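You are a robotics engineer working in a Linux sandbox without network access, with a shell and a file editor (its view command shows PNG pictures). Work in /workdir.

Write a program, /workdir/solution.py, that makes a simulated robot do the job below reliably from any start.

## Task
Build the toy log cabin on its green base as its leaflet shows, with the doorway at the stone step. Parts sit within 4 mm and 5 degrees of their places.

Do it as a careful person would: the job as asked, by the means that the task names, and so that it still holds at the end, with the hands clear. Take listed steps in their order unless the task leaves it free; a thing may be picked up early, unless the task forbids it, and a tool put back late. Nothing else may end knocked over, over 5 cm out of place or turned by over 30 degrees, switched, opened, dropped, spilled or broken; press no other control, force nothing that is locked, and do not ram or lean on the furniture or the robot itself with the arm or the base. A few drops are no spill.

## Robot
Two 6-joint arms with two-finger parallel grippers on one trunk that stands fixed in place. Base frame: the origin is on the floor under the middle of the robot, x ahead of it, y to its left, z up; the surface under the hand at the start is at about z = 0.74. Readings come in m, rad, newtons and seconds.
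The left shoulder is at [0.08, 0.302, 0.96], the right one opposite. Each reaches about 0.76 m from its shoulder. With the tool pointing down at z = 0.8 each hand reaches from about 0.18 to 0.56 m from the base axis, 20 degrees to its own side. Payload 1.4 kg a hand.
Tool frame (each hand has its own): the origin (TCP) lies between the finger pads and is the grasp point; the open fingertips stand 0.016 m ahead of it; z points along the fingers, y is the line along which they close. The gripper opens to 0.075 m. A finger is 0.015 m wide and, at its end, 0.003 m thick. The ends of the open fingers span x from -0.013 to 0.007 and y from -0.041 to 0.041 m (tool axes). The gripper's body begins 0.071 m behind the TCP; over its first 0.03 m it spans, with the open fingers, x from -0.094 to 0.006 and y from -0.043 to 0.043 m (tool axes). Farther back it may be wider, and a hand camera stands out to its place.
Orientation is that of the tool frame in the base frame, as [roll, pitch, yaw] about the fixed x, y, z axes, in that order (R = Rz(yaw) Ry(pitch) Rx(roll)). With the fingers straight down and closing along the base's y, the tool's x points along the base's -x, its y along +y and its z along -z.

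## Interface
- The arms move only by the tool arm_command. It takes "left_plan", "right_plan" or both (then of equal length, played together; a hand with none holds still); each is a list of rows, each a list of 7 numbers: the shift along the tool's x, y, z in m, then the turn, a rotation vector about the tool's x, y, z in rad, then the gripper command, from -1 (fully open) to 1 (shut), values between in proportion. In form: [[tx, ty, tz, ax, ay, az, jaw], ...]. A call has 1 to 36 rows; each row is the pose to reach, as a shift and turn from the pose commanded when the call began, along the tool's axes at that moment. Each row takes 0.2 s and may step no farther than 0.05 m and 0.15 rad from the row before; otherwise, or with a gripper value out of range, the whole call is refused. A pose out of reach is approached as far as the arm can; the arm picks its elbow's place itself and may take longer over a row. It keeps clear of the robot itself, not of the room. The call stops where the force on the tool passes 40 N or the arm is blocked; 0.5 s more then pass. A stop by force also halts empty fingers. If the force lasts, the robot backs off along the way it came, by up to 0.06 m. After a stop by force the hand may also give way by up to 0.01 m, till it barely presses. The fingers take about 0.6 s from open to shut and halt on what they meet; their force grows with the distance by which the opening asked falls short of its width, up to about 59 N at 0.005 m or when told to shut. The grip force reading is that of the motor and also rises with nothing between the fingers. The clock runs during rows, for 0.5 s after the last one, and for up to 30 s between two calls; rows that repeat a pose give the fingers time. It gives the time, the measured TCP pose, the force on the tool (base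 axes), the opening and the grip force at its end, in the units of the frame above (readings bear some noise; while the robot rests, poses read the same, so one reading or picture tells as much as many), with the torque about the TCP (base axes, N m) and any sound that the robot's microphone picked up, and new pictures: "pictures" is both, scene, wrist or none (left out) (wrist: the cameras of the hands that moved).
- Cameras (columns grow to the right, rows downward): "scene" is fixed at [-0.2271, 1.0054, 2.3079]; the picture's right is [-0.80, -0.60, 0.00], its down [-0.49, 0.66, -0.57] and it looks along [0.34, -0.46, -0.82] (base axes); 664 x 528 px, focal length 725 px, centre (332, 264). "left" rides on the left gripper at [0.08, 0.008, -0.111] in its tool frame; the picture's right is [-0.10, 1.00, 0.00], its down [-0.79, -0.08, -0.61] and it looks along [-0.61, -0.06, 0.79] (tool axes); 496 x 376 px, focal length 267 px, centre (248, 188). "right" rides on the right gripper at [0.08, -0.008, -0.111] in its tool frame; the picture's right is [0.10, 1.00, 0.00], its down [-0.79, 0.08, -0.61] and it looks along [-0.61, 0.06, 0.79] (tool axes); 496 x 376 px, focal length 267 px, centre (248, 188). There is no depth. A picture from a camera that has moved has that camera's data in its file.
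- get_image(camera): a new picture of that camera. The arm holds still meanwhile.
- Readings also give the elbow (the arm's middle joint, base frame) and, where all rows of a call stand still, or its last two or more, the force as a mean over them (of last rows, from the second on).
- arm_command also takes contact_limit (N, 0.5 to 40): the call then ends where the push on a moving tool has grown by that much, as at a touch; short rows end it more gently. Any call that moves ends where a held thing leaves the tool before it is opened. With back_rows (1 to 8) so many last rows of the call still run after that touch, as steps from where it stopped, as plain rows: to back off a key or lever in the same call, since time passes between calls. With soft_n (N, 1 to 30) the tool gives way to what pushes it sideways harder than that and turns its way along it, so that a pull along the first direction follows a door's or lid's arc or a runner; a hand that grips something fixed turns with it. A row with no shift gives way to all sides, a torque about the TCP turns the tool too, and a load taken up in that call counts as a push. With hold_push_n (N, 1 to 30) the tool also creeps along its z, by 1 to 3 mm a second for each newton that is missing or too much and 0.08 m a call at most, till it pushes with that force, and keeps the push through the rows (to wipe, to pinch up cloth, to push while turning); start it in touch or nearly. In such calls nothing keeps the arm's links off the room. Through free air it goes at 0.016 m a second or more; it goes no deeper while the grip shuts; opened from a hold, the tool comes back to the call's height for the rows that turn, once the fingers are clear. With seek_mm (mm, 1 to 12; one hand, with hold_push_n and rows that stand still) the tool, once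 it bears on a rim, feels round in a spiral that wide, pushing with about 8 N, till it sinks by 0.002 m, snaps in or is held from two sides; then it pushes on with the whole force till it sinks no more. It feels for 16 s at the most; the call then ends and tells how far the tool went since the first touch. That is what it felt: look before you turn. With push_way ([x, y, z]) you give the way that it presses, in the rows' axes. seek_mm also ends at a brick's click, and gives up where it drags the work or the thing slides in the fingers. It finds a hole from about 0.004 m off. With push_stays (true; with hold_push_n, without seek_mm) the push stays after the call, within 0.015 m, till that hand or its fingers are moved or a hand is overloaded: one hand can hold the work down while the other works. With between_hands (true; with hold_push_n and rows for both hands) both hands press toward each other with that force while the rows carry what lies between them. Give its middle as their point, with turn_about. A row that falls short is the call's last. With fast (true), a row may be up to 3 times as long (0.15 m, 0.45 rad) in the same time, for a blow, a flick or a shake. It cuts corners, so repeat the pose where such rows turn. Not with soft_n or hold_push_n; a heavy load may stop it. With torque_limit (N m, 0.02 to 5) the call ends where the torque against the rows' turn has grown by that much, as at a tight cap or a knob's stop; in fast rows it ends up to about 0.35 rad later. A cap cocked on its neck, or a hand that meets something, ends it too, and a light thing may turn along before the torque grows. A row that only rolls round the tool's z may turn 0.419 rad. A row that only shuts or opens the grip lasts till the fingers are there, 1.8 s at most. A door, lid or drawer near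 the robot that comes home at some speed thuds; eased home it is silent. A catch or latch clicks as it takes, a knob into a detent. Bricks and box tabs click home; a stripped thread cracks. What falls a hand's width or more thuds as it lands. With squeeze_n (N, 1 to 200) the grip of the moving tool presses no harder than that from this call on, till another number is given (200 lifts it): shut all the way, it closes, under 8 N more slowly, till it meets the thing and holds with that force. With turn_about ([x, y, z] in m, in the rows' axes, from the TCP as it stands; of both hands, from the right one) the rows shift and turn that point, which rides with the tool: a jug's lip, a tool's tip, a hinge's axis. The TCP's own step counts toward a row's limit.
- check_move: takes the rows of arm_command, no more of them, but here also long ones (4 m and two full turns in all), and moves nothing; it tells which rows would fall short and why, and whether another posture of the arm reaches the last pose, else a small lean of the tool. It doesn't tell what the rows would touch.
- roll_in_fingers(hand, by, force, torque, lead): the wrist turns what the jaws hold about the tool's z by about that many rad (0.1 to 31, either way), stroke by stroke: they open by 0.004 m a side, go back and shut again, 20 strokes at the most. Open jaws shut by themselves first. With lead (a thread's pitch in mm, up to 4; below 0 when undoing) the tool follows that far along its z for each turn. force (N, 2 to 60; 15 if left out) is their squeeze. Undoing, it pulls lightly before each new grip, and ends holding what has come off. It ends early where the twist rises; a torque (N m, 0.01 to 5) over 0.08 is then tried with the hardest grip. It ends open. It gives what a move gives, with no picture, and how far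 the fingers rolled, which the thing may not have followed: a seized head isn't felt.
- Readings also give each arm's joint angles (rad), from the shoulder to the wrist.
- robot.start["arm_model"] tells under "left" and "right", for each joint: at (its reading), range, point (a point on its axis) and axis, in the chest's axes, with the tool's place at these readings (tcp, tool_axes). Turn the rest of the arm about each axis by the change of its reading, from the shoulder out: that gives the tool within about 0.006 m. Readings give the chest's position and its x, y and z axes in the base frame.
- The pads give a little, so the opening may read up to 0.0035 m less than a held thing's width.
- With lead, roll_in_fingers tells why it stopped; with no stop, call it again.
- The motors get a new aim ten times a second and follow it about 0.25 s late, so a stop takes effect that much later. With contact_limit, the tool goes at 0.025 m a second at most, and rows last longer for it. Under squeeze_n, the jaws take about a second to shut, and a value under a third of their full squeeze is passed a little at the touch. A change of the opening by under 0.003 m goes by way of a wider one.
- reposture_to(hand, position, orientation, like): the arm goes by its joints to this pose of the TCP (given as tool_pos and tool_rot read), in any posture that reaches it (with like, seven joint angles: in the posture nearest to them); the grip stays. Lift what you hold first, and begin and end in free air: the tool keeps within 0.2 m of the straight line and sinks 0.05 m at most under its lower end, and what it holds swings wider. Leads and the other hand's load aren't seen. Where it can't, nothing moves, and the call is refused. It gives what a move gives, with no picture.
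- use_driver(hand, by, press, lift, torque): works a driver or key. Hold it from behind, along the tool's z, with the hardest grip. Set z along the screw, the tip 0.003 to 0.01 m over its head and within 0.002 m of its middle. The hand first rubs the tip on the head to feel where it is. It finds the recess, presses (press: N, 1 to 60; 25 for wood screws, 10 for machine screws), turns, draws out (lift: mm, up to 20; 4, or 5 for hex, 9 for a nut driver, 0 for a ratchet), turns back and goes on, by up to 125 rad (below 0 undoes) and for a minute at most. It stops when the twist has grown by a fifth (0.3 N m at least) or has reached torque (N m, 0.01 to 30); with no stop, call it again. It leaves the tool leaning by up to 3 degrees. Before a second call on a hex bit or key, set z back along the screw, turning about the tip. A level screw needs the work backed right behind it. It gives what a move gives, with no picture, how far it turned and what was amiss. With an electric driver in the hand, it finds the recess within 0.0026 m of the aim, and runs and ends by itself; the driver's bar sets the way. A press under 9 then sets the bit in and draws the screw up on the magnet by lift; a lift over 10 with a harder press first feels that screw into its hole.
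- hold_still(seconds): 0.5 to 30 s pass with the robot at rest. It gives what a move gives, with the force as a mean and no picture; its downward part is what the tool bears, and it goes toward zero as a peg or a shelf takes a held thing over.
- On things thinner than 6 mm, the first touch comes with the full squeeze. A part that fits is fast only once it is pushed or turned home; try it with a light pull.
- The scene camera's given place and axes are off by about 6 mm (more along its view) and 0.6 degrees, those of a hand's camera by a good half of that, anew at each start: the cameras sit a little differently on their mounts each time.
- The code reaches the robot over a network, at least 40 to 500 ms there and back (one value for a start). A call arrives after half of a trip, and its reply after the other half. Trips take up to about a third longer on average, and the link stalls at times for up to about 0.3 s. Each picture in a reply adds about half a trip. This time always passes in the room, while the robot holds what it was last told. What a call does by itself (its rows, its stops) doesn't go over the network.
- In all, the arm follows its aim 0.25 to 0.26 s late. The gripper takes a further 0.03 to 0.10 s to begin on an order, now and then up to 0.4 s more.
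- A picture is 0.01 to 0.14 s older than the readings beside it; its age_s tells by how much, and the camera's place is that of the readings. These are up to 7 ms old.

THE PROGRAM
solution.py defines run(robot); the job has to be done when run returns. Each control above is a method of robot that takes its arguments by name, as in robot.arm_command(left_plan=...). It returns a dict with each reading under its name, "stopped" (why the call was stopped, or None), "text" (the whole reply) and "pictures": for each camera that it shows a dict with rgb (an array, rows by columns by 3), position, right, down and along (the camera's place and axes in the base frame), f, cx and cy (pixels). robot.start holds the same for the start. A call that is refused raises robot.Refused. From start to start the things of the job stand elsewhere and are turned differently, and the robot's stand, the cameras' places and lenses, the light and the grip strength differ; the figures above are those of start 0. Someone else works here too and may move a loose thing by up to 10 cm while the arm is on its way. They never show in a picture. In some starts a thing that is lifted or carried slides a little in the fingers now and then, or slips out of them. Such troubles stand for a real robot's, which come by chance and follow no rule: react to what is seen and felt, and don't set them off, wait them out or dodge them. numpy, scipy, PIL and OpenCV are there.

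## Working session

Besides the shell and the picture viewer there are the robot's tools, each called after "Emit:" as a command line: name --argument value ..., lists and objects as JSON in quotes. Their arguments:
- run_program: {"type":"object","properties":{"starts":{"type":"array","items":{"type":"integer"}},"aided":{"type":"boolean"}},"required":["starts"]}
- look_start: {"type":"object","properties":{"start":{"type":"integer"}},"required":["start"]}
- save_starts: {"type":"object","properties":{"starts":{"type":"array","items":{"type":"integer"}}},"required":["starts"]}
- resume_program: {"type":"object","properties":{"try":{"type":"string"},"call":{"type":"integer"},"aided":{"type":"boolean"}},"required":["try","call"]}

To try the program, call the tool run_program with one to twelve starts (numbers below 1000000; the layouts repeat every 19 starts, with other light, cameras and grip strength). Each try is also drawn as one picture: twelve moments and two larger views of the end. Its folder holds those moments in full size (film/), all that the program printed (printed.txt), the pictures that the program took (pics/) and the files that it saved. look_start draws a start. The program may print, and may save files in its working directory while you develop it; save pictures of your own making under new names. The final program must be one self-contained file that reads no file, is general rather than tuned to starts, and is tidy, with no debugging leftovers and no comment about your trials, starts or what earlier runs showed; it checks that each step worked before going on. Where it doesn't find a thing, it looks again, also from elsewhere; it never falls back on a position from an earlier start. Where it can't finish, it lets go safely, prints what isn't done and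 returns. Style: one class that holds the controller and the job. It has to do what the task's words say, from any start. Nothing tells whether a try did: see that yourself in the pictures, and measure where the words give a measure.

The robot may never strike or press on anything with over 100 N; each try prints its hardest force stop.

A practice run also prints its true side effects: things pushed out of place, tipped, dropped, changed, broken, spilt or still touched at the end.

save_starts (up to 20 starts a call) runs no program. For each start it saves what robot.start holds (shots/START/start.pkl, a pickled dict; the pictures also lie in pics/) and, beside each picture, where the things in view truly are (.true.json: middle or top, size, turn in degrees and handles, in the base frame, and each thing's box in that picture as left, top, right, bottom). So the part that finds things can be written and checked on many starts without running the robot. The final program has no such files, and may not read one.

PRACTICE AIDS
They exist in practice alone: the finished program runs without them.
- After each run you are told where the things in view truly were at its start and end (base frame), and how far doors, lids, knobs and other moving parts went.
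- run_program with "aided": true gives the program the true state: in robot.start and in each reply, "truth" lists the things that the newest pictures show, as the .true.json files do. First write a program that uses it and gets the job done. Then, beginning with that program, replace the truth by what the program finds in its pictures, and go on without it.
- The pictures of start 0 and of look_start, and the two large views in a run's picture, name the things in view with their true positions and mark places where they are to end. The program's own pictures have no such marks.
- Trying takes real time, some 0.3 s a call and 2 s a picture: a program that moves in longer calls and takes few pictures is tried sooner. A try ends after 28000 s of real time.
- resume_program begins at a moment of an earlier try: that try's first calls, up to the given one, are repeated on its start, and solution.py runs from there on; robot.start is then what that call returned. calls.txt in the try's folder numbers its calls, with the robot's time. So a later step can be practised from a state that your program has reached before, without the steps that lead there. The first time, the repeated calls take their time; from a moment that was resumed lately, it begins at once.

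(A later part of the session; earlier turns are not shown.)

```bash
cd /workdir && cat src/a_geometry.py src/b_vision.py
```

```text
"""Builds the toy log cabin.

The hand cameras are matched against models of the parts, edge by edge. One Kalman filter
holds the places of the parts together with the errors of the arms and the camera mounts.
Each part is gripped so that both its pick and its place are in reach, steered over its seat
by sight, lowered, and checked after the fingers have let go.
"""
from functools import lru_cache
from itertools import accumulate, product

import cv2
import numpy as np
from numpy.linalg import inv, norm

MM = 1e-3
DEG = np.pi / 180
TABLE_Z = 0.74
UP = np.array([0.0, 0.0, 1.0])


class Record:
    """Named values."""

    def __init__(self, **values):
        vars(self).update(values)


# Rigid motions. A pose is a 4 x 4 matrix, a twist is a shift followed by a rotation vector.

def skew(v):
    return np.cross(np.eye(3), np.asarray(v, float)[..., None, :])


def unit(v):
    return v / np.maximum(norm(v, axis=-1, keepdims=True), 1e-12)


def pose(shift=(0, 0, 0), turn=(0, 0, 0)):
    shift, turn = np.broadcast_arrays(np.asarray(shift, float), np.asarray(turn, float))
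    angle, k = norm(turn, axis=-1)[..., None, None] / np.pi, skew(turn)
    result = np.tile(np.eye(4), (*shift.shape[:-1], 1, 1))
    result[..., :3, :3] += np.sinc(angle) * k + np.sinc(angle / 2) ** 2 / 2 * (k @ k)
    result[..., :3, 3] = shift
    return result


def turned(axis, degrees):
    return pose(turn=np.multiply.outer(np.asarray(degrees) * DEG, np.eye(3)['xyz'.index(axis)]))


def moved(start, twist):
    twist = np.asarray(twist, float)
    return start @ pose(twist[..., :3], twist[..., 3:])


def twist_to(start, end):
    """The twist, in the axes of start, that leads from start to end."""
    d = inv(start) @ end
    sine = (d[..., [2, 0, 1], [1, 2, 0]] - d[..., [1, 2, 0], [2, 0, 1]]) / 2
    cosine = (d[..., 0, 0] + d[..., 1, 1] + d[..., 2, 2] - 1) / 2
    angle = np.arctan2(norm(sine, axis=-1), cosine)
    return np.concatenate([d[..., :3, 3], unit(sine + 1e-15) * angle[..., None]], -1)


def adjoint(frame):
    turn = frame[:3, :3]
    return np.block([[turn, skew(frame[:3, 3]) @ turn], [np.zeros((3, 3)), turn]])


def carry(frame, points):
    """Points (n x 3) given in a frame, or in each of many, in the axes of its parent."""
    return points @ np.swapaxes(frame[..., :3, :3], -1, -2) + frame[..., None, :3, 3]


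def spread(x, y, z, roll, pitch, yaw):
    """A size for each way of moving, given in mm and degrees."""
    return np.array([x * MM, y * MM, z * MM, roll * DEG, pitch * DEG, yaw * DEG])


# Shapes: unions of convex pieces, drawn up in mm.

TABLE, GREEN, WOOD, BROWN, RED, GREY, STONE, FINGER, HIDDEN = range(9)


def piece(low, high, colour):
    """The convex solid between two polygons with matching corners."""
    low, high = np.array(low) * MM, np.array(high) * MM
    middle, count = (low + high).mean(0) / 2, len(low)
    sides = unit(np.cross(np.roll(low, -1, 0) - low, high - low))
    sides *= np.sign(((low - middle) * sides).sum(1))[:, None]
    cap = unit(np.cross(low[1] - low[0], low[2] - low[0]))
    cap = np.tile(cap * np.sign((high[0] - low[0]) @ cap), (count, 1))
    normals = np.vstack([sides, -cap[0], cap[0]])
    edges = np.stack([np.vstack([low, low, high]),
                      np.vstack([high, np.roll(low, -1, 0), np.roll(high, -1, 0)]),
                      np.vstack([sides, sides, sides]),
                      np.vstack([np.roll(sides, 1, 0), -cap, cap])], 1)
    return Record(corners=np.vstack([low, high]), normals=normals, edges=edges, colour=colour,
                  offsets=(normals * np.vstack([low, low[0], high[0]])).sum(1))


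def prism(outline, axis, span, colour, at=(0, 0, 0)):
    outline = np.array(outline, float)
    return piece(*[np.insert(outline, axis, end, 1) + at for end in span], colour)


def block(x, y, z, colour):
    return prism([(x[0], y[0]), (x[1], y[0]), (x[1], y[1]), (x[0], y[1])], 2, z, colour)


def both(size):
    return (-size, size)


def box_round(pieces):
    corners = np.vstack([p.corners for p in pieces]) / MM
    return block(*zip(corners.min(0), corners.max(0)), HIDDEN)


def shape(pieces, hulls=None, turns=2):
    """The hulls stand for the shape in tests for room, and the first of them is its bulk."""
    hulls = hulls or [box_round(pieces)]
    corners = np.unique(np.vstack([p.corners for p in pieces]).round(6), axis=0)
    bulk = corners[depth_in(hulls[0], corners) > -0.1 * MM]
    low, high = corners.min(0), corners.max(0)
    return Record(pieces=pieces, hulls=hulls, corners=corners, bulk=bulk, low=low, high=high,
                  edges=np.vstack([p.edges for p in pieces]), colour=pieces[0].colour,
                  symmetries=turned('z', np.arange(turns) * 360 / turns))


def depth_in(part, points):
    """How deep each point lies inside a convex piece; below zero outside."""
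    return (part.offsets - points @ part.normals.T).min(-1)


D = dict(r=10.5, lh=9.5, nz=4.75, nw=11.3, X=55, Y=40, ll=82, lm=67, ls=27, bt=20, by=10, sz=22,
         sx=21.5, sy0=-63, sy1=-44, sh=6, gt=9, gn=11.3, gd=4.5, gs=6.9, gf=39.5, gh=49.4, gx=66.8,
         gz=14.7, glx=70, glz=21.8, gez=18.8, rl=82, rw=6, rh=21.8, rn=10.3, rd=4.2, pw=3.4, ph=12,
         cw=11, cc=12.9, ch=30.5, ct=4.6, co=4.25, fz0=5.3, fz1=10, fz2=18, fr=2.6, fp=38, fe=76,
         fl=82, fw=33.3, fcx=40, fcw=3, fcy=28)


def log_pieces(P, half, notches, axis=0, at=(0, 0, 0), bottom=-99):
    cuts = [-half, *[n + side for n in notches for side in both(P['nw'])], half]
    pieces = []
    for i, span in enumerate(zip(cuts, cuts[1:])):
        top, corners = (P['nz'], 5) if i % 2 else (P['lh'], 9)
        angles = np.linspace(*np.arcsin(np.array([max(-top, bottom), top]) / P['r']), corners)
        side = P['r'] * np.c_[np.cos(angles), np.sin(angles)]
        pieces.append(prism(np.vstack([side, side[::-1] * [-1, 1]]), axis, span, WOOD, at))
    return pieces


def shapes(P):
    S = {}
    S['long log'] = shape(log_pieces(P, P['ll'], both(P['X'])))
    S['medium log'] = shape(log_pieces(P, P['lm'], both(P['Y'])))
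    S['short log'] = shape(log_pieces(P, P['ls'], [0]))
    b = [block(both(110), (-95 - P['by'], 95 - P['by']), (0, P['bt']), GREEN),
         block(both(P['sx']), (P['sy0'] - 10, P['sy1'] - 10), (P['bt'], P['bt'] + P['sh']), STONE),
         block(both(12), (-104, P['sy0'] - 10), (P['bt'], P['bt'] + 1), HIDDEN)]
    sills = [log_pieces(P, P['lm'], both(P['Y']), 1, (x, 0, P['sz']), P['bt'] - P['sz']) for x in both(P['X'])]
    S['base'] = shape(b + sills[0] + sills[1], [*b[:2], *map(box_round, sills)])
    g = [block(both(P['gs']), both(P['gt']), (P['gd'], P['gf']), BROWN),
         block(both(P['Y'] - P['gn']), both(P['gt']), (0, P['gd']), BROWN)]
    for s in both(1):
        for o in ([(P['gs'], P['gd']), (P['gx'], P['gd']), (P['gx'], P['gz']), (P['gs'], P['gh'])],
                  [(P['gx'], P['gd']), (76, P['gd']), (76, P['gez']), (P['glx'], P['glz']), (P['gx'], P['gz'])],
                  [(P['Y'] + P['gn'], 0), (76, 0), (76, P['gd']), (P['Y'] + P['gn'], P['gd'])]):
            g.append(prism(np.array(o) * [s, 1], 1, both(P['gt']), BROWN))
    S['gable'] = shape(g, [prism([(-76, 0), (76, 0), (76, 19), (70, 22), (7, 50), (-7, 50), (-70, 22), (-76, 19)],
                                 1, both(P['gt']), HIDDEN)])
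    r = [block(both(P['rl']), both(P['rw']), (P['rd'], P['rh']), BROWN)]
    r += [block(x, both(P['rw']), (0, P['rd']), BROWN) for x in
          [(-P['rl'], -P['X'] - P['rn']), both(P['X'] - P['rn']), (P['X'] + P['rn'], P['rl'])]]
    peg = block(both(P['pw']), both(P['pw']), (P['rh'], P['rh'] + P['ph']), BROWN)
    S['ridge beam'] = shape(r + [peg], [box_round(r), peg])
    c, z = [block(both(P['cw']), both(P['cw']), (0, P['ch'] - P['ct']), GREY)], (P['ch'] - P['ct'], P['ch'])
    for s in both(1):
        c += [block((s * P['co'], s * P['cc']), both(P['cc']), z, GREY),
              block(both(P['co']), (s * P['co'], s * P['cc']), z, GREY)]
    S['chimney'] = shape(c, turns=4)
    S['roof panel'] = shape([block(both(P['fl']), both(P['fw']), (P['fz0'], P['fz1']), RED)]
                            + [block((x - P['fr'], x + P['fr']), both(P['fw']), (P['fz1'], P['fz2']), RED)
                               for x in (-P['fe'], -P['fp'], 0, P['fp'], P['fe'])]
                            + [block((x - P['fcw'], x + P['fcw']), both(P['fcy']), (0, P['fz0']), RED)
                               for x in both(P['fcx'])])
    S['leaflet'] = shape([prism([(0, 0), (300, 0), (150, 285)], 1, both(215), HIDDEN)])
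    S['leaflet'].hulls = S['leaflet'].pieces
    return S


SHAPES = shapes(D)

# Sections of a finger: z, front x, back x, and inner and outer y beyond half the opening.
FINGER_SECTIONS = np.array([[16, 5.2, -5.1, 0, 2.6], [11.9, 5.5, -10.4, 0, 3.2],
                            [-10.6, 5.2, -29.2, 0.6, 7.5], [-30, 5.6, -43.3, 1.4, 15.2],
                            [-54, 4.9, -57, 2, 26]])


def finger_rings(width, side):
    return np.array([[(x, side * (y + width / MM / 2), z)
                      for x, y in ((front, inner), (back, inner), (back, outer), (front, outer))]
                     for z, front, back, inner, outer in FINGER_SECTIONS])


@lru_cache(64)
def hand_shape(width):
    rings = [finger_rings(width, side) for side in both(1)]
    return shape([piece(a, b, FINGER) for ring in rings for a, b in zip(ring, ring[1:])]
                 + [block((-94, 7), both(75), (-100, -54), HIDDEN)])


@lru_cache(64)
def hand_balls(width):
    """Centres and radii of balls that stand for the hand in tests for room, the fingers first."""
    balls = []
    for side in both(1):
        rings = finger_rings(width, side) + [0, 0, 3]
        for ring in np.vstack([rings, (rings[1:-1] + rings[2:]) / 2]):
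            count = int((ring[0, 0] - ring[1, 0]) / 8) + 2
            balls += [(*p, 0) for a, b in (ring[:2], ring[2:]) for p in np.linspace(a, b, count)]
    reach = max(43, width / MM / 2 + 20)
    balls += [(x, y, z, 11) for x in np.linspace(-86, -2, 6) for y in np.linspace(-reach, reach, 6)
              for z in (-72, -88)]
    balls += [(84, 0, -115, 19), (50, 0, -115, 10), (20, 0, -115, 10), (-44, 0, -130, 38)]
    return np.array(balls) * MM


# Vision. A tone is (log red/green, log green/blue, log brightness), with the lit table's
# brightness as zero.

TONES = np.array([(-0.17, -0.05, -0.3), (-0.08, 0.72, -0.3), (0.4, 0.72, -0.2), (0.5, 0.5, -0.8),
                  (1.0, 0.25, -0.7), (0.13, 0.18, -0.8), (0.12, 0.18, 0.1), (0.16, 0.24, -1.1)])
SHADING = np.array([0.06, 0.14, -0.4])
TONE_METRIC = inv(np.outer(SHADING, SHADING) + np.diag([0.06, 0.12, 0.25]) ** 2)


def tone(rgb):
    logs = np.log(rgb + 5)
    return np.stack([logs[..., 0] - logs[..., 1], logs[..., 1] - logs[..., 2],
                     np.log(rgb.mean(-1) + 12)], -1)


def colour_cast(picture):
    """What has to be taken off a camera's tones, judged from the table."""
    tones = tone(cv2.blur(picture['rgb'].astype(np.float32), (5, 5))).reshape(-1, 3)
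    table = tones[(tones[:, 0] < -0.08) & (tones[:, 1] < 0.1)]
    if len(table) < 5000:
        return np.array([0, 0, 4.9])
    lit = table[table[:, 2] >= np.median(table[:, 2])]
    return np.median(lit, 0) - (-0.19, -0.1, 0)


def make_view(picture, cast):
    rgb = picture['rgb'].astype(np.float32)
    a, b, light = np.moveaxis(tone(cv2.GaussianBlur(rgb, (0, 0), 0.7)) - cast, -1, 0)
    labels = np.full(a.shape, GREY, np.uint8)
    labels[a < -0.03 - 0.07 * light] = TABLE
    warm = a > 0.22 - 0.12 * light
    labels[warm] = np.where(b - a + 0.25 * light > 0.08, WOOD, BROWN)[warm]
    labels[(b - 2 * a > 0.5) & (b > 0.3)] = GREEN
    labels[(a > 0.5) & (b < 1.1 * a - 0.4)] = RED
    return Record(rgb=rgb, labels=labels, light=light, focal=picture['f'],
                  centre=np.array([picture['cx'], picture['cy']]), size=np.array(a.shape[::-1]))


def project(view, points):
    return points[..., :2] / np.maximum(points[..., 2:], 0.005) * view.focal + view.centre


def rays(view, pixels):
    return np.c_[(pixels - view.centre) / view.focal, np.ones(len(pixels))]


def ground(view, camera, pixels, height):
    """Where the rays through these pixels meet a level plane."""
    ways = rays(view, pixels) @ camera[:3, :3].T
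    return camera[:3, 3] + ways * ((height - camera[2, 3]) / np.minimum(ways[:, 2:], -0.02))


def sample(image, pixels):
    pixels = (pixels - 0.5).astype(np.float32)
    return cv2.remap(image, pixels[..., 0], pixels[..., 1], cv2.INTER_LINEAR,
                     borderMode=cv2.BORDER_REPLICATE)


def grown(mask, pixels):
    """A mask made wider, or narrower if pixels is negative."""
    disc = cv2.getStructuringElement(cv2.MORPH_ELLIPSE, (2 * abs(pixels) + 1,) * 2)
    return (cv2.dilate if pixels > 0 else cv2.erode)(mask.astype(np.uint8), disc) > 0


def silhouette(view, solid, place):
    """The pixels that a shape covers. Here and below, places are in the camera's frame."""
    mask = np.zeros(view.labels.shape, np.uint8)
    for part in solid.pieces:
        corners = carry(place, part.corners)
        if corners[:, 2].max() > 0.02:
            hull = cv2.convexHull(((project(view, corners) - 0.5) * 8).astype(np.int32))
            cv2.fillConvexPoly(mask, hull, 1, shift=3)
    return mask > 0


def cast_rays(view, solids, places, pixels):
    """Depth, shape, colour and normal of what lies nearest behind each pixel."""
    ways, count = rays(view, pixels), len(pixels)
    depth, owner = np.full(count, 9.0), np.full(count, -1)
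    colour, normal = np.full(count, TABLE), np.zeros((count, 3))

    def within(among, corners):
        box = project(view, corners)
        return among[((pixels[among] >= box.min(0)) & (pixels[among] <= box.max(0))).all(1)]

    for i, (solid, place) in enumerate(zip(solids, places)):
        near = within(np.arange(count), carry(place, solid.corners))
        eye = inv(place)[:3, 3]
        for part in solid.pieces if len(near) else ():
            k = within(near, carry(place, part.corners))
            if not len(k):
                continue
            normals = part.normals @ place[:3, :3].T
            slope = ways[k] @ normals.T + 1e-12
            crossing = (part.offsets - part.normals @ eye) / slope
            entries = np.where(slope < 0, crossing, -9)
            entry = entries.max(1)
            hit = (entry > 0.01) & (entry < depth[k]) & (entry < np.where(slope > 0, crossing, 9).min(1))
            k = k[hit]
            depth[k], owner[k], colour[k] = entry[hit], i, part.colour
            normal[k] = normals[entries[hit].argmax(1)]
    return depth, owner, colour, normal


def edge_points(view, solid, place, spacing):
    """Points along the contours and creases that face the camera, and their normals in the picture."""
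    start, end, one, other = np.moveaxis(solid.edges, 1, 0)
    to_eye = inv(place)[:3, 3] - start
    first, second = (to_eye * one).sum(1) > 0, (to_eye * other).sum(1) > 0
    depth = carry(place, (start + end) / 2)[:, 2]
    shown = np.flatnonzero((first != second) | (first & ((one * other).sum(1) < 0.7)))
    length = norm(end - start, axis=1)[shown] * view.focal / np.maximum(depth[shown], 0.06)
    counts = (length / spacing + shown * 0.618 % 1).astype(int)
    edge = np.repeat(shown, counts)
    along = (np.arange(len(edge)) - np.repeat(counts.cumsum() - counts, counts) + 0.5) / np.repeat(counts, counts)
    points = start[edge] + along[:, None] * (end - start)[edge]
    seen = carry(place, points)
    pixels = project(view, seen)
    way = project(view, carry(place, points + MM * unit(end - start)[edge])) - pixels
    keep = ((seen[:, 2] > 0.03) & (pixels > 4).all(1) & (pixels < view.size - 4).all(1)
            & (norm(way, axis=1) * seen[:, 2] > 0.35 * MM * view.focal))
    return points[keep], seen[keep], unit(way[keep])[:, ::-1] * [-1, 1]


def visible_edges(view, solids, places):
    """The edge points that nothing hides, with the colours expected on their two sides."""
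    found = [edge_points(view, solid, place, 3) for solid, place in zip(solids, places)]
    body = np.repeat(np.arange(len(found)), [len(f[0]) for f in found])
    points, seen, normals = (np.concatenate(x) for x in zip(*found))
    pixels = project(view, seen)
    probes = np.vstack([pixels + step * normals for step in (-0.15, 0.15, -2.2, 2.2)])
    depth, owner, colour, normal = (x.reshape(4, len(body), *x.shape[1:])
                                    for x in cast_rays(view, solids, places, probes))

    def same(i, j):
        return (colour[i] == colour[j]) & ((normal[i] * normal[j]).sum(1) > 0.7)

    ahead = seen[:, 2] - depth[:2]
    shown = (ahead * abs((normal[:2] * unit(seen)).sum(-1)) < 0.4 * MM).all(0) & (owner[:2] == body).any(0)
    step = ~same(0, 1) | (owner[0] != owner[1]) | (abs(depth[0] - depth[1]) > 3 * MM)
    alone = np.where(colour[0] != colour[1], (colour[:2] == colour[2:]).all(0), same(0, 2) & same(1, 3))
    on_finger = (colour == FINGER).any(0)
    finger_rim = (body == 0) & (colour[0] != colour[1])
    keep = shown & step & alone & (colour != HIDDEN).all(0) & (~on_finger | finger_rim)
    for side, step in enumerate(both(7)):
        x, y = np.clip(pixels + step * normals, 0, view.size - 1).astype(int).T
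        backdrop = finger_rim & (colour[side] == TABLE) & (view.labels[y, x] != GREY)
        colour[side, backdrop] = view.labels[y, x][backdrop]
    contrast = TONES[colour[1, keep]] - TONES[colour[0, keep]]
    gap = (contrast @ TONE_METRIC * contrast).sum(1)
    return Record(body=body[keep], points=points[keep], normals=normals[keep], coloured=gap > 9,
                  outward=(1.0 * (owner[0] == body) - (owner[1] == body))[keep],
                  filter=contrast @ TONE_METRIC / np.maximum(gap, 1)[:, None])


def find_edges(view, edges, pixels, reach):
    """How far along its normal each edge lies from the given pixel, and how clear it is (0 to 1)."""
    steps = np.arange(-reach - 3, reach + 3.1, 0.5)
    lines = pixels[:, None] + steps[:, None] * edges.normals[:, None]
    along = edges.normals[:, None, ::-1] * [1, -1]
    profile = sum(sample(view.rgb, lines + side * along) for side in (-1, 0, 1)) / 3
    tones = tone(profile)
    change = tones[:, 4:] - tones[:, :-4]
    rise = np.where(edges.coloured[:, None], (change * edges.filter[:, None]).sum(-1),
                    1.5 * abs(change[..., 2]))
    rise, left, right, offsets = rise[:, 4:-4], rise[:, 3:-5], rise[:, 5:-3], steps[6:-6]
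    rise = np.where((rise >= right) & (rise > left), rise, 0)
    best = (np.minimum(rise, 0.6) * np.exp(-(offsets / reach) ** 2)).argmax(1)
    row = np.arange(len(best))

    # The edge lies where the colour is an even mix of the colours on its two sides.
    window = profile[row[:, None], best[:, None] + 6 + np.arange(-4, 5)]
    mix = (window[:, :1] + window[:, -1:]) / 2
    level = np.where(edges.coloured[:, None], ((tone(window) - tone(mix)) * edges.filter[:, None]).sum(-1),
                     ((window - mix) * (window[:, -1:] - mix)).sum(-1))
    crosses = (level[:, :-1] <= 0) & (level[:, 1:] > 0)
    k = np.where(crosses, abs(np.arange(8) - 3.5), 9).argmin(1)
    share = level[row, k] / np.minimum(level[row, k] - level[row, k + 1], -1e-9)
    clear = np.clip((rise[row, best] - 0.12) / 0.25, 0, 1) * crosses.any(1)
    return np.where(clear > 0, offsets[best] + (k - 4 + share) / 2, 0), clear


def edge_motion(view, edges, places):
    """The pixel of each edge point, and how a twist of its body moves it along its normal."""
    frames = places[edges.body]
    seen = carry(frames, edges.points[:, None])[:, 0]
    slope = np.c_[edges.normals, -(edges.normals * seen[:, :2]).sum(1) / seen[:, 2]] * view.focal / seen[:, 2:]
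    slope = (slope[:, None] @ frames[:, :3, :3])[:, 0]
    return project(view, seen), np.c_[slope, np.cross(edges.points, slope)]


def overlap(view, worth, corners, places):
    """The sum of worth under the convex outline of these corners, for each of several places."""
    sums = []
    for outline in np.clip(project(view, carry(places, corners)) - 0.5, -2000, 2000):
        low = np.clip(outline.min(0).astype(int), 0, view.size - 1)
        high = np.clip(outline.max(0).astype(int) + 2, low + 1, view.size)
        mask = np.zeros((high - low)[::-1], np.uint8)
        cv2.fillConvexPoly(mask, cv2.convexHull(((outline - low) * 8).astype(np.int32)), 1, shift=3)
        sums.append(np.vdot(worth[low[1]:high[1], low[0]:high[0]], mask))
    return np.array(sums)


def climb(view, worth, corners, place, steps):
    """Moves a shape by ever smaller twists for as long as its overlap grows."""
    steps = np.vstack([np.zeros(6), steps, -steps])
    for scale in (1, 0.5, 0.25, 0.12):
        for _ in range(15):
            places = moved(place, steps * scale)
            scores = overlap(view, worth, corners, places)
            place = places[scores.argmax()]
            if scores.argmax() == 0:
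                break
    return scores.max(), place


def colour_worth(view, colour, unknown):
    """How much each pixel speaks for a thing of this colour lying there."""
    table = np.full(HIDDEN, -1, np.float32)
    if colour in (WOOD, BROWN):
        table[[WOOD, BROWN]] = 0.5
    elif colour == GREEN:
        table[[WOOD, BROWN, GREY]] = 0
    table[colour] = 1
    return table[view.labels] * ~unknown


def recognise(view, camera, blob, unknown, kinds):
    """The kind of loose part that covers a blob best: its share of the blob, its name and its pose."""
    outside = np.where(view.labels == GREY, -0.1, 1) * ~grown(blob, 1)
    worth = (np.where(blob, 1, -outside) * ~unknown).astype(np.float32)
    pixels = np.argwhere(blob)[:, ::-1] + 0.5
    guesses = []
    for kind in kinds:
        solid = SHAPES[kind]
        middle = solid.bulk.mean(0)[2]
        centre = ground(view, camera, pixels, TABLE_Z - solid.low[2] + middle).mean(0) - middle * UP
        places = inv(camera) @ pose(centre) @ turned('z', np.arange(0, 180, 10))
        place = places[overlap(view, worth, solid.bulk, places).argmax()]
        score, place = climb(view, worth, solid.bulk, place, np.diag(spread(6, 6, 0, 0, 0, 5))[[0, 1, 5]])
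        hue = (view.labels[blob] == solid.colour).mean()
        guesses.append((score / len(pixels) - 0.1 * (1 - hue), kind, camera @ place))
    return max(guesses, key=lambda guess: guess[0])


def recognise_base(view, camera, unknown):
    """The base's place in the camera's frame; its sills and its step tell which way round it lies."""
    solid, worth = SHAPES['base'], colour_worth(view, GREEN, unknown)
    green = grown(grown((view.labels == GREEN) & ~unknown, -3), 3)
    centre = np.median(ground(view, camera, np.argwhere(green)[:, ::-1], TABLE_Z + 0.02), 0) - 0.02 * UP
    grid = np.argwhere(~unknown[::3, ::3]) * 3
    labels, guesses = view.labels[tuple(grid.T)], []
    for place in inv(camera) @ pose(centre) @ turned('z', np.arange(0, 360, 30)):
        place = climb(view, worth, solid.bulk, place, np.diag(spread(20, 20, 0, 0, 0, 8))[[0, 1, 5]])[1]
        place = climb(view, worth, solid.bulk, place, np.diag(spread(6, 6, 6, 2, 2, 2)))[1]
        colours = cast_rays(view, [solid], [place], grid[:, ::-1] + 0.5)[2]
        guesses.append((((colours == GREEN) != (labels == GREEN)).sum() / max((colours == GREEN).sum(), 1), place))
    return min(guesses, key=lambda guess: guess[0])


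def support(edges, slopes, found, body):
    """The share of a body's edges that were found, for the way of moving where it is least."""
    mine = edges.body == body
    rows = slopes[mine] * spread(1, 1, 1, 1, 1, 1) * np.where(edges.coloured[mine], 1, 0.4)[:, None]
    every, some = (rows.T @ (rows * share) + 10 * np.eye(6) for share in (1, found[mine, None]))
    return np.linalg.eigvals(inv(every) @ some).real.min()


def normal_equations(edges, slopes, miss, weight, count):
    """Least squares for the twists of all bodies. Blur may make each outline a little fat or thin."""
    information, pull = np.zeros((count, 6, count, 6)), np.zeros((count, 6))
    terms = np.c_[slopes, miss, edges.outward]
    for body in range(count):
        mine = edges.body == body
        sums = terms[mine].T @ (terms * weight[:, None])[mine]
        sums -= np.outer(sums[7], sums[7]) / (sums[7, 7] + 0.25 ** -2)
        information[body, :, body], pull[body] = sums[:6, :6], sums[:6, 6]
    return information.reshape(6 * count, -1), pull.ravel()
```

```bash
cd /workdir && cat src/c_arms.py src/d_job.py src/e_class.py
```

```text
# The arms. Their readings list seven joints, of which six move.

JOINTS = [0, 1, 3, 4, 5, 6]
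DOWN = turned('y', 180)
STRIDE, CREEP = 0.042, 0.009
SHOULDER = np.eye(6)[1]
SAG = np.array([1, 4, 3, 0, 0, 0]) * 1e-3
JITTER = np.array([2.3, 6, 5, 3.5, 2.2, 2]) * 1e-3
PLAY = np.array([2, 3, 0.5, 6, 5, 13]) * 1e-3
DRIFT = np.array([3, 3, 4, 6, 6, 7]) * 1e-3
ARM_ERRORS = np.r_[[0.04] * 6, [1e-4, 0.02, 0.02, 0.04, 0.04, 1e-4], PLAY / 3 + 1e-3, DRIFT]


def squared_up(columns, position):
    left, _, right = np.linalg.svd(columns)
    result = pose(position)
    result[:3, :3] = left @ right
    return result


def arm_chain(start, name):
    model = start['arm_model'][name]
    chest = squared_up(np.transpose(start['chest axes']), start['chest position'])
    at, limits, points, axes = (np.array(model[key])[JOINTS] for key in ('at', 'range', 'point', 'axis'))
    limits = limits + [0.1, -0.1]
    limits[2, 0] = 0.4
    return Record(at=at, limits=limits, points=carry(chest, points), axes=unit(axes @ chest[:3, :3].T),
                  tool=chest @ squared_up(np.transpose(model['tool_axes']), model['tcp']))


def camera_mount(side):
    return squared_up([[-0.0977 * side, -0.7865, -0.6098], [0.9952, -0.0772 * side, -0.0599 * side],
                       [0, -0.6128, 0.7903]], [0.0804, 0.0077 * side, -0.1103])


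def forward(chain, angles):
    """The tool's pose, its twist for each joint's turn (as columns), and a point on each joint."""
    turns = pose(turn=(angles - chain.at)[..., None] * chain.axes)
    turns[..., :3, 3] = chain.points - carry(turns, chain.points[:, None])[..., 0, :]
    links = np.stack(list(accumulate(np.moveaxis(turns, -3, 0), np.matmul)), -3)
    tool = links[..., -1, :, :] @ chain.tool
    points = carry(links, chain.points[:, None])[..., 0, :]
    axes = (links[..., :3, :3] @ chain.axes[..., None])[..., 0]
    shifts = np.cross(axes, tool[..., None, :3, 3] - points)
    twists = np.concatenate([shifts @ tool[..., :3, :3], axes @ tool[..., :3, :3]], -1)
    return tool, np.swapaxes(twists, -1, -2), points


def inverse(chain, goals):
    """The joint angles that come nearest to each tool pose, and whether they reach it."""
    way = goals[..., :2, 3] - chain.points[0, :2]
    swing = np.arctan2(way[..., 1], way[..., 0]) * chain.axes[0, 2]
    angles = np.stack(np.broadcast_arrays(swing, 0.7, 1.4, 0.8, 1.57, 0), -1)
    weights = np.array([1, 1, 1, 0.3, 0.3, 0.3])
    for _ in range(24):
        tool, twists, _ = forward(chain, angles)
        miss = twist_to(tool, goals) * weights
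        rows = np.swapaxes(twists, -1, -2) * weights
        pull = (rows @ miss[..., None])[..., 0]
        free = np.where(pull > 0, angles < chain.limits[:, 1], angles > chain.limits[:, 0])
        rows = rows * free[..., None]
        step = np.linalg.solve(rows @ np.swapaxes(rows, -1, -2) + 2e-4 * np.eye(6), rows @ miss[..., None])[..., 0]
        angles = np.clip(angles + step / np.maximum(1, abs(step).max(-1, keepdims=True) / 0.4), *chain.limits.T)
    return angles, norm(miss, axis=-1) < 0.3 * MM


def joint_readings(chain, reply, name):
    """An arm's joint angles, refined by the finer reading of its tool's pose."""
    angles = np.array(reply[name + '_joint angles'])[JOINTS]
    roll, pitch, yaw = pose(turn=np.diag(reply[name + '_tool_rot']))
    tool, twists, _ = forward(chain, angles)
    miss = twist_to(tool, pose(reply[name + '_tool_pos']) @ yaw @ pitch @ roll)
    rows = twists.T * [60, 60, 60, 1.5, 1.5, 1.5]
    return angles + np.linalg.solve(rows @ twists + np.eye(6), rows @ miss)


def dead_band(chain, angles):
    """How far a command has to lead each joint to move it. Friction grows with the load."""
    points = forward(chain, angles)[2][:, :2]
    return np.r_[5, 62 * norm(points[4] - points[1:3], axis=1), 17.5, 15.5, 13.5] * 1e-3


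def joint_steps(chain, start, end, step):
    """Joint angles from start to end, so close that the tool steps no farther than a row may."""
    speeds = forward(chain, np.linspace(start, end, 5))[1] @ (end - start)
    rows = max(norm(speeds[:, :3], axis=1).max() / step, norm(speeds[:, 3:], axis=1).max() / 0.14)
    return list(np.linspace(start, end, int(rows + 0.99) + 1)[1:])


def error_terms(chain, angles, lag):
    """How each joint's offset, sag, backlash and drift add to its reading."""
    tool, twists, _ = forward(chain, angles)
    return np.hstack([np.eye(6), np.diag(tool[2, :3] @ twists[:3]), -np.diag(lag), np.eye(6)])


def hand_pose(position, yaw, lean=0, roll=0):
    """A tool pose; at zero angles it points down with its camera toward -x. It leans toward +x."""
    return pose(position) @ turned('z', yaw) @ turned('x', roll) @ turned('y', -np.asarray(lean)) @ DOWN


def room_between(balls, solids, places):
    """The gap between each ball (x, y, z, radius) and the nearest of these shapes."""
    gaps = np.ones(balls.shape[:-1])
    for solid, place in zip(solids, places):
        local = carry(inv(place), balls[..., :3])
        near = norm(local - np.clip(local, solid.low, solid.high), axis=-1) - balls[..., 3] < 0.03
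        for hull in solid.hulls:
            gaps[near] = np.minimum(gaps[near], -depth_in(hull, local[near]) - balls[near, 3])
    return gaps


# The room. The table is mapped in small square cells.

CELL = 0.005
CELL_X, CELL_Y = np.arange(0.13, 0.9, CELL), np.arange(-0.66, 0.66, CELL)
CELLS = np.array([(x, y, TABLE_Z) for x in CELL_X for y in CELL_Y])
ROBOT_BODY = shape([block((-200, 170), both(440), (795, 855), HIDDEN)])
UNSEEN = [prism([(0, 0), (600, 0), (160, 300)], 1, both(400), HIDDEN)]
UNSEEN = shape(UNSEEN, UNSEEN)


def level(place, height):
    """The upright pose at this height that is nearest to a given one."""
    return pose((*place[:2, 3], height), (0, 0, np.arctan2(place[1, 0], place[0, 0])))


def leaflet_place(table):
    """Finds the leaflet's front edge in a map that is above zero where the table shows."""
    table = np.sign(table).reshape(len(CELL_X), -1).astype(np.float32)
    offsets = np.stack(np.mgrid[-56:57, -56:57, :1], -1)[:, :, 0] * CELL
    guesses = []
    for yaw in range(-30, 31, 2):
        x, y, _ = np.moveaxis(offsets @ turned('z', yaw)[:3, :3], -1, 0)
        pattern = np.where((x > 0) & (abs(y) < 0.21), -1, 1) * (abs(x) < 0.03) * (abs(y) < 0.25)
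        scores = cv2.filter2D(table, -1, pattern.astype(np.float32), borderType=cv2.BORDER_CONSTANT).ravel()
        scores *= (CELLS[:, 0] > 0.45) & (abs(CELLS[:, 1]) < 0.3)
        guesses.append((scores.max() / abs(pattern).sum(), pose(CELLS[scores.argmax()]) @ turned('z', yaw)))
    return max(guesses, key=lambda guess: guess[0])


# The cabin, in the order of its leaflet. Its frame is that of the base, with the step at -y.

KINDS = ['long log', 'medium log', 'short log', 'gable', 'ridge beam', 'roof panel', 'chimney']


def new_seat(kind, position, yaw=0, slope=0):
    """A place in the cabin. A part bears on others at its bearings, with some slack.

    It comes down in stages, each with three heights over the seat: where it is lined up,
    where it has to pass a rim, and how far down it then has to get.
    """
    notch = [(8.5, 4.75, 1.2)]
    bearings, stages, slack = {
        'long log': ([(-55, 0, -4.75), (55, 0, -4.75)], notch, 0.4),
        'medium log': ([(-40, 0, -4.75), (40, 0, -4.75)], notch, 0.4),
        'short log': ([(0, 0, -4.75)], notch, 0.4),
        'gable': ([(-40, 0, 4.5), (40, 0, 4.5)], notch, 0.8),
        'ridge beam': ([(-55, 0, 4.2), (55, 0, 4.2)], [(17.5, 9.9, 8.2), (6.5, 4.2, 1.2)], 0),
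        'roof panel': ([(-55, 0, 5.3), (55, 0, 5.3)], [(14, 3, 1.5)], 0),
        'chimney': ([(0, 0, 0)], [(15.5, 12, 9.5), (4, 2, 1.5)], 0)}[kind]
    return Record(kind=kind, place=pose(np.array(position) * MM) @ turned('z', yaw) @ turned('x', slope),
                  bearings=np.array(bearings) * MM, stages=np.array(stages) * MM, slack=slack * MM)


def cabin_seats():
    seats = []
    for z in (31.5, 50.5):
        seats += [new_seat('long log', (0, 40, z))]
        seats += [new_seat('short log', (x, -40, z)) for x in both(55)]
        seats += [new_seat('medium log', (x, 0, z + 9.5), 90) for x in both(55)]
    seats += [new_seat('long log', (0, y, 69.5)) for y in (40, -40)]
    seats += [new_seat('gable', (x, 0, 69.75), 90) for x in both(55)]
    seats += [new_seat('ridge beam', (0, 0, 105))]
    seats += [new_seat('roof panel', (0, side * 34.3, 97.2), 0, -side * 30) for side in (1, -1)]
    return seats + [new_seat('chimney', (0, 0, 126.8))]


SEATS = cabin_seats()

# Grips. For each hold: its middle (x, y), the height of the fingertips, the hand's yaw in the
# part's frame, the width between the pads, and how much less good it is than the best.

OPEN = 0.075
SQUEEZE = 30
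HOLDS = {
    'long log': [(-12, 0, -7.3, 0, 21, 0), (-30, 0, -7.3, 0, 21, 0.5), (15, 0, -7.3, 0, 21, 1.5)],
    'medium log': [(-3, 0, -7.3, 0, 21, 0), (-18, 0, -7.3, 0, 21, 0.3), (15, 0, -7.3, 0, 21, 1)],
    'short log': [(0, 0, -7.3, 90, 54, 0), (-20, 0, -7.3, 0, 21, 1), (0, 0, -7.3, 0, 21, 1),
                  (20, 0, -7.3, 0, 21, 1.5)],
    'gable': [(-14, 0, 18, 0, 18, 0), (-32, 0, 12, 0, 18, 0.5), (15, 0, 18, 0, 18, 1.5)],
    'ridge beam': [(-14, 0, 5, 0, 12, 0), (-30, 0, 5, 0, 12, 0.5), (15, 0, 5, 0, 12, 1.5),
                   (-70, 0, 4, 0, 12, 4), (0, 0, 23.5, 90, 6.8, 2)],
    'roof panel': [(0, 0, 10, 90, 5.2, 0), (0, -15, 10, 90, 5.2, 0.7), (38, 0, 10, 90, 5.2, 1.5),
                   (-38, 0, 10, 90, 5.2, 1.5), (-20, 0, 2.5, 0, 66.6, 2), (-55, 0, 2.5, 0, 66.6, 3)],
    'chimney': [(0, 0, 18, 0, 25.8, 0)]}


@lru_cache
def grips_for(kind):
    """All ways to hold a part: the tool's pose in the part's frame, and the way it backs off."""
    grips = []
    for x, y, tips, yaw, width, cost in HOLDS[kind]:
        rounded = kind.endswith('log') and yaw == 0
        for lean, roll in product(range(-30, 51, 10), (0, -8, 8, -16, 16) if rounded else (0,)):
            opening = min(OPEN, (width + 16 - abs(roll) * 0.4) * MM)
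            tool = hand_pose((0, 0, 0), yaw, lean, roll)
            back = -hand_pose((0, 0, 0), yaw, 0, roll)[:3, 2]
            balls = hand_balls(opening)
            tool[:3, 3] = np.array([x, y, 0]) * MM - carry(tool, np.array([[-1, 0, 10]]) * MM)[0]
            lowest = carry(tool, balls[balls[:, 3] == 0, :3])[:, 2].min()
            tool[:3, 3] += back * ((tips - abs(roll) / 20) * MM - lowest) / back[2]
            grips.append(Record(tool=tool, back=back, width=width * MM, opening=opening, rounded=rounded,
                                rise=SHAPES[kind].high[2] - tips * MM,
                                label=(x, y, yaw, lean, roll),  # DEV
                                cost=cost + ((lean - 5) / 28) ** 2 + (roll / 10) ** 2))
    return grips


def part_balls(solid):
    """Points spread over the box round a part, as balls of no size."""
    x, y, z = zip(solid.low, solid.high)
    return np.array([(*point, 0) for point in product(np.linspace(*x, 9), np.linspace(*y, 3), z)])


def carry_balls(frames, balls):
    points = carry(frames, balls[..., :3])
    return np.concatenate([points, np.broadcast_to(balls[..., 3:], (*points.shape[:-1], 1))], -1)


def no_failures(kind):
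    """For each arm, the extra cost of each grip on a part; it grows where a grip has failed."""
    return {name: np.zeros((len(SHAPES[kind].symmetries), len(grips_for(kind)))) for name in ('left', 'right')}


# How well a held part is lined up before it is lowered.
FINE = {'long log': spread(0.7, 0.7, 2, 3, 0.8, 0.45), 'medium log': spread(0.7, 0.7, 2, 3, 1, 0.6),
        'short log': spread(0.8, 0.8, 2, 3, 2, 1.5), 'gable': spread(0.7, 0.6, 2, 1.5, 1, 0.5),
        'ridge beam': spread(0.7, 0.35, 2, 2, 0.8, 0.25), 'roof panel': spread(1.2, 0.9, 2.5, 1.5, 0.8, 0.6),
        'chimney': spread(0.4, 0.4, 2, 1.5, 1.5, 1.5)}


class GiveUp(Exception):
    """The job cannot be carried on."""


class Slipped(Exception):
    """A part has left the fingers."""


class CabinBuilder:
    """What is known of the arms and the parts, the means to move and look, and the job itself."""

    def __init__(self, robot):
        self.robot = robot
        self.mean, self.cov = np.zeros(0), np.zeros((0, 0))
        self.arms = [self.new_arm('left', 1), self.new_arm('right', -1)]
        self.base, self.parts = None, []
        self.interest = 1.0 * (np.hypot(CELLS[:, 0] - 0.06, abs(CELLS[:, 1]) - 0.28) < 0.76) * (CELLS[:, 0] > 0.17)
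        self.table = np.zeros(len(CELLS))
        self.fixtures = [(ROBOT_BODY, np.eye(4)), (UNSEEN, pose((0.5, 0, TABLE_Z)))]
        self.sides = np.array([-0.44, 0.56])
        self.random = np.random.default_rng(0)

    # The filter. A frame hangs on its parent by an anchor pose and a small, uncertain twist.

    def new_slot(self, sigma):
        slot = slice(len(self.mean), len(self.mean) + len(sigma))
        self.mean, self.cov = np.pad(self.mean, (0, len(sigma))), np.pad(self.cov, (0, len(sigma)))
        self.cov[slot, slot] = np.diag(sigma ** 2)
        return slot

    def new_frame(self, parent, anchor, sigma, **more):
        return Record(parent=parent, anchor=anchor, slot=self.new_slot(sigma), **more)

    def new_arm(self, name, side):
        start = self.robot.start
        chain = arm_chain(start, name)
        angles = joint_readings(chain, start, name)
        arm = Record(name=name, side=side, chain=chain, angles=angles, command=angles, trim=0.6,
                     lag=np.zeros(6), push=np.zeros((2, 6)), opening=OPEN, width=start[name + '_width'],
                     held=None, parked=False, views=None, cast=colour_cast(start['pictures'][name]),
                     parent=self.new_frame(None, np.eye(4), spread(6, 6, 6, 0.4, 0.4, 0.4)),
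                     slot=self.new_slot(ARM_ERRORS))
        arm.hand = self.new_frame(arm, np.eye(4), spread(1.5, 1.5, 1.5, 0.5, 0.5, 0.5), kind='hand')
        arm.camera = self.new_frame(arm.hand, camera_mount(side), spread(2.5, 2.5, 4.5, 0.35, 0.35, 0.35))
        return arm

    def errors(self, arm, angles, lag):
        """What has to be added to an arm's joint readings, and the terms that make it up."""
        terms = error_terms(arm.chain, angles, lag)
        return terms @ self.mean[arm.slot] - PLAY * lag, terms

    def true_angles(self, arm):
        return arm.angles + self.errors(arm, arm.angles, arm.lag)[0]

    def local(self, frame):
        return moved(frame.anchor, self.mean[frame.slot])

    def locate(self, frame):
        """A frame's pose in the room, and how its twist depends on the filter's state."""
        if frame is None:
            return np.eye(4), np.zeros((6, len(self.mean)))
        if hasattr(frame, 'chain'):
            errors, terms = self.errors(frame, frame.angles, frame.lag)
            local, twists, _ = forward(frame.chain, frame.angles + errors)
            own = twists @ terms
        else:
            local, own = self.local(frame), np.eye(6)
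        place, effect = self.locate(frame.parent)
        effect = adjoint(inv(local)) @ effect
        effect[:, frame.slot] += own
        return place @ local, effect

    def place(self, frame):
        return self.locate(frame)[0]

    def relate(self, viewer, frames):
        """The poses of frames as seen from another, and how their twists depend on the state."""
        origin, by_viewer = self.locate(viewer)
        places, effects = zip(*map(self.locate, frames))
        places = inv(origin) @ np.array(places)
        return places, np.vstack([effect - adjoint(inv(place)) @ by_viewer
                                  for place, effect in zip(places, effects)])

    def loosen(self, frame, sigma):
        self.cov[frame.slot, frame.slot] += np.diag(sigma ** 2)

    def reset(self, frame, parent, anchor, sigma):
        frame.parent, frame.anchor = parent, anchor
        self.mean[frame.slot] = self.cov[frame.slot] = self.cov[:, frame.slot] = 0
        self.loosen(frame, sigma)

    def hand_over(self, frame, parent):
        """Hangs a frame on another parent and keeps all that is known of it."""
        places, effect = self.relate(parent, [frame])
        change = np.eye(len(self.mean))
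        change[frame.slot] = effect
        frame.parent, frame.anchor = parent, places[0]
        self.mean[frame.slot] = 0
        self.cov = change @ self.cov @ change.T

    def gain(self, effect, information):
        return self.cov @ effect.T @ inv(np.eye(len(effect)) + information @ effect @ self.cov @ effect.T)

    def assume(self, viewer, frame, place, sigma):
        """Takes in that a frame has this pose as seen from another."""
        places, effect = self.relate(viewer, [frame])
        gain = self.gain(effect, np.diag(sigma ** -2)) * sigma ** -2
        self.mean = self.mean + gain @ twist_to(places[0], place)
        self.cov = self.cov - gain @ effect @ self.cov

    # Looking.

    def match(self, view, arm, bodies, trust, reaches, prior):
        """Fits the state to the edges in a picture. Gives each body's support and the new covariance."""
        solids = [body.solid for body in bodies]
        places, effect = self.relate(arm.camera, bodies)
        for reach in reaches:
            edges = visible_edges(view, solids, places)
            start = edge_motion(view, edges, places)[0]
            offsets, clear = find_edges(view, edges, start, reach)
            for _ in range(3):
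                pixels, slopes = edge_motion(view, edges, places)
                miss = offsets - ((pixels - start) * edges.normals).sum(1)
                weight = clear * trust[edges.body] * (edges.coloured | (reach < 5))
                weight = weight / (1 + (2 * miss / reach) ** 2) ** 2
                weight /= (1 + np.bincount(edges.body, weight)[edges.body] / 60) * (reach / 2) ** 2
                information, pull = normal_equations(edges, slopes, miss, weight, len(bodies))
                gain = self.gain(effect, information)
                self.mean = prior + gain @ (pull + information @ effect @ (self.mean - prior))
                places, effect = self.relate(arm.camera, bodies)
        found = (clear > 0) & (abs(miss) < 1.3)
        cov = self.cov - gain @ information @ effect @ self.cov
        self.shown = Record(edges=edges, pixels=pixels, miss=miss, clear=clear, found=found)  # DEV
        return np.array([support(edges, slopes, found, i) for i in range(len(bodies))]), (cov + cov.T) / 2

    def outline(self, view, arm, body):
        return silhouette(view, body.solid, inv(self.place(arm.camera)) @ self.place(body))

    def hidden(self, view, arm):
        """The pixels that the hand may cover."""
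        arm.hand.solid = hand_shape(round(arm.width, 4))
        mask = grown(self.outline(view, arm, arm.hand), 4)
        mask[250:] = True
        return mask

    def fit_fingers(self, arm, picture):
        view = make_view(picture, arm.cast)
        self.hidden(view, arm)
        self.cov = self.match(view, arm, [arm.hand], np.ones(1), (24, 16, 10, 6, 3, 2), self.mean)[1]
```

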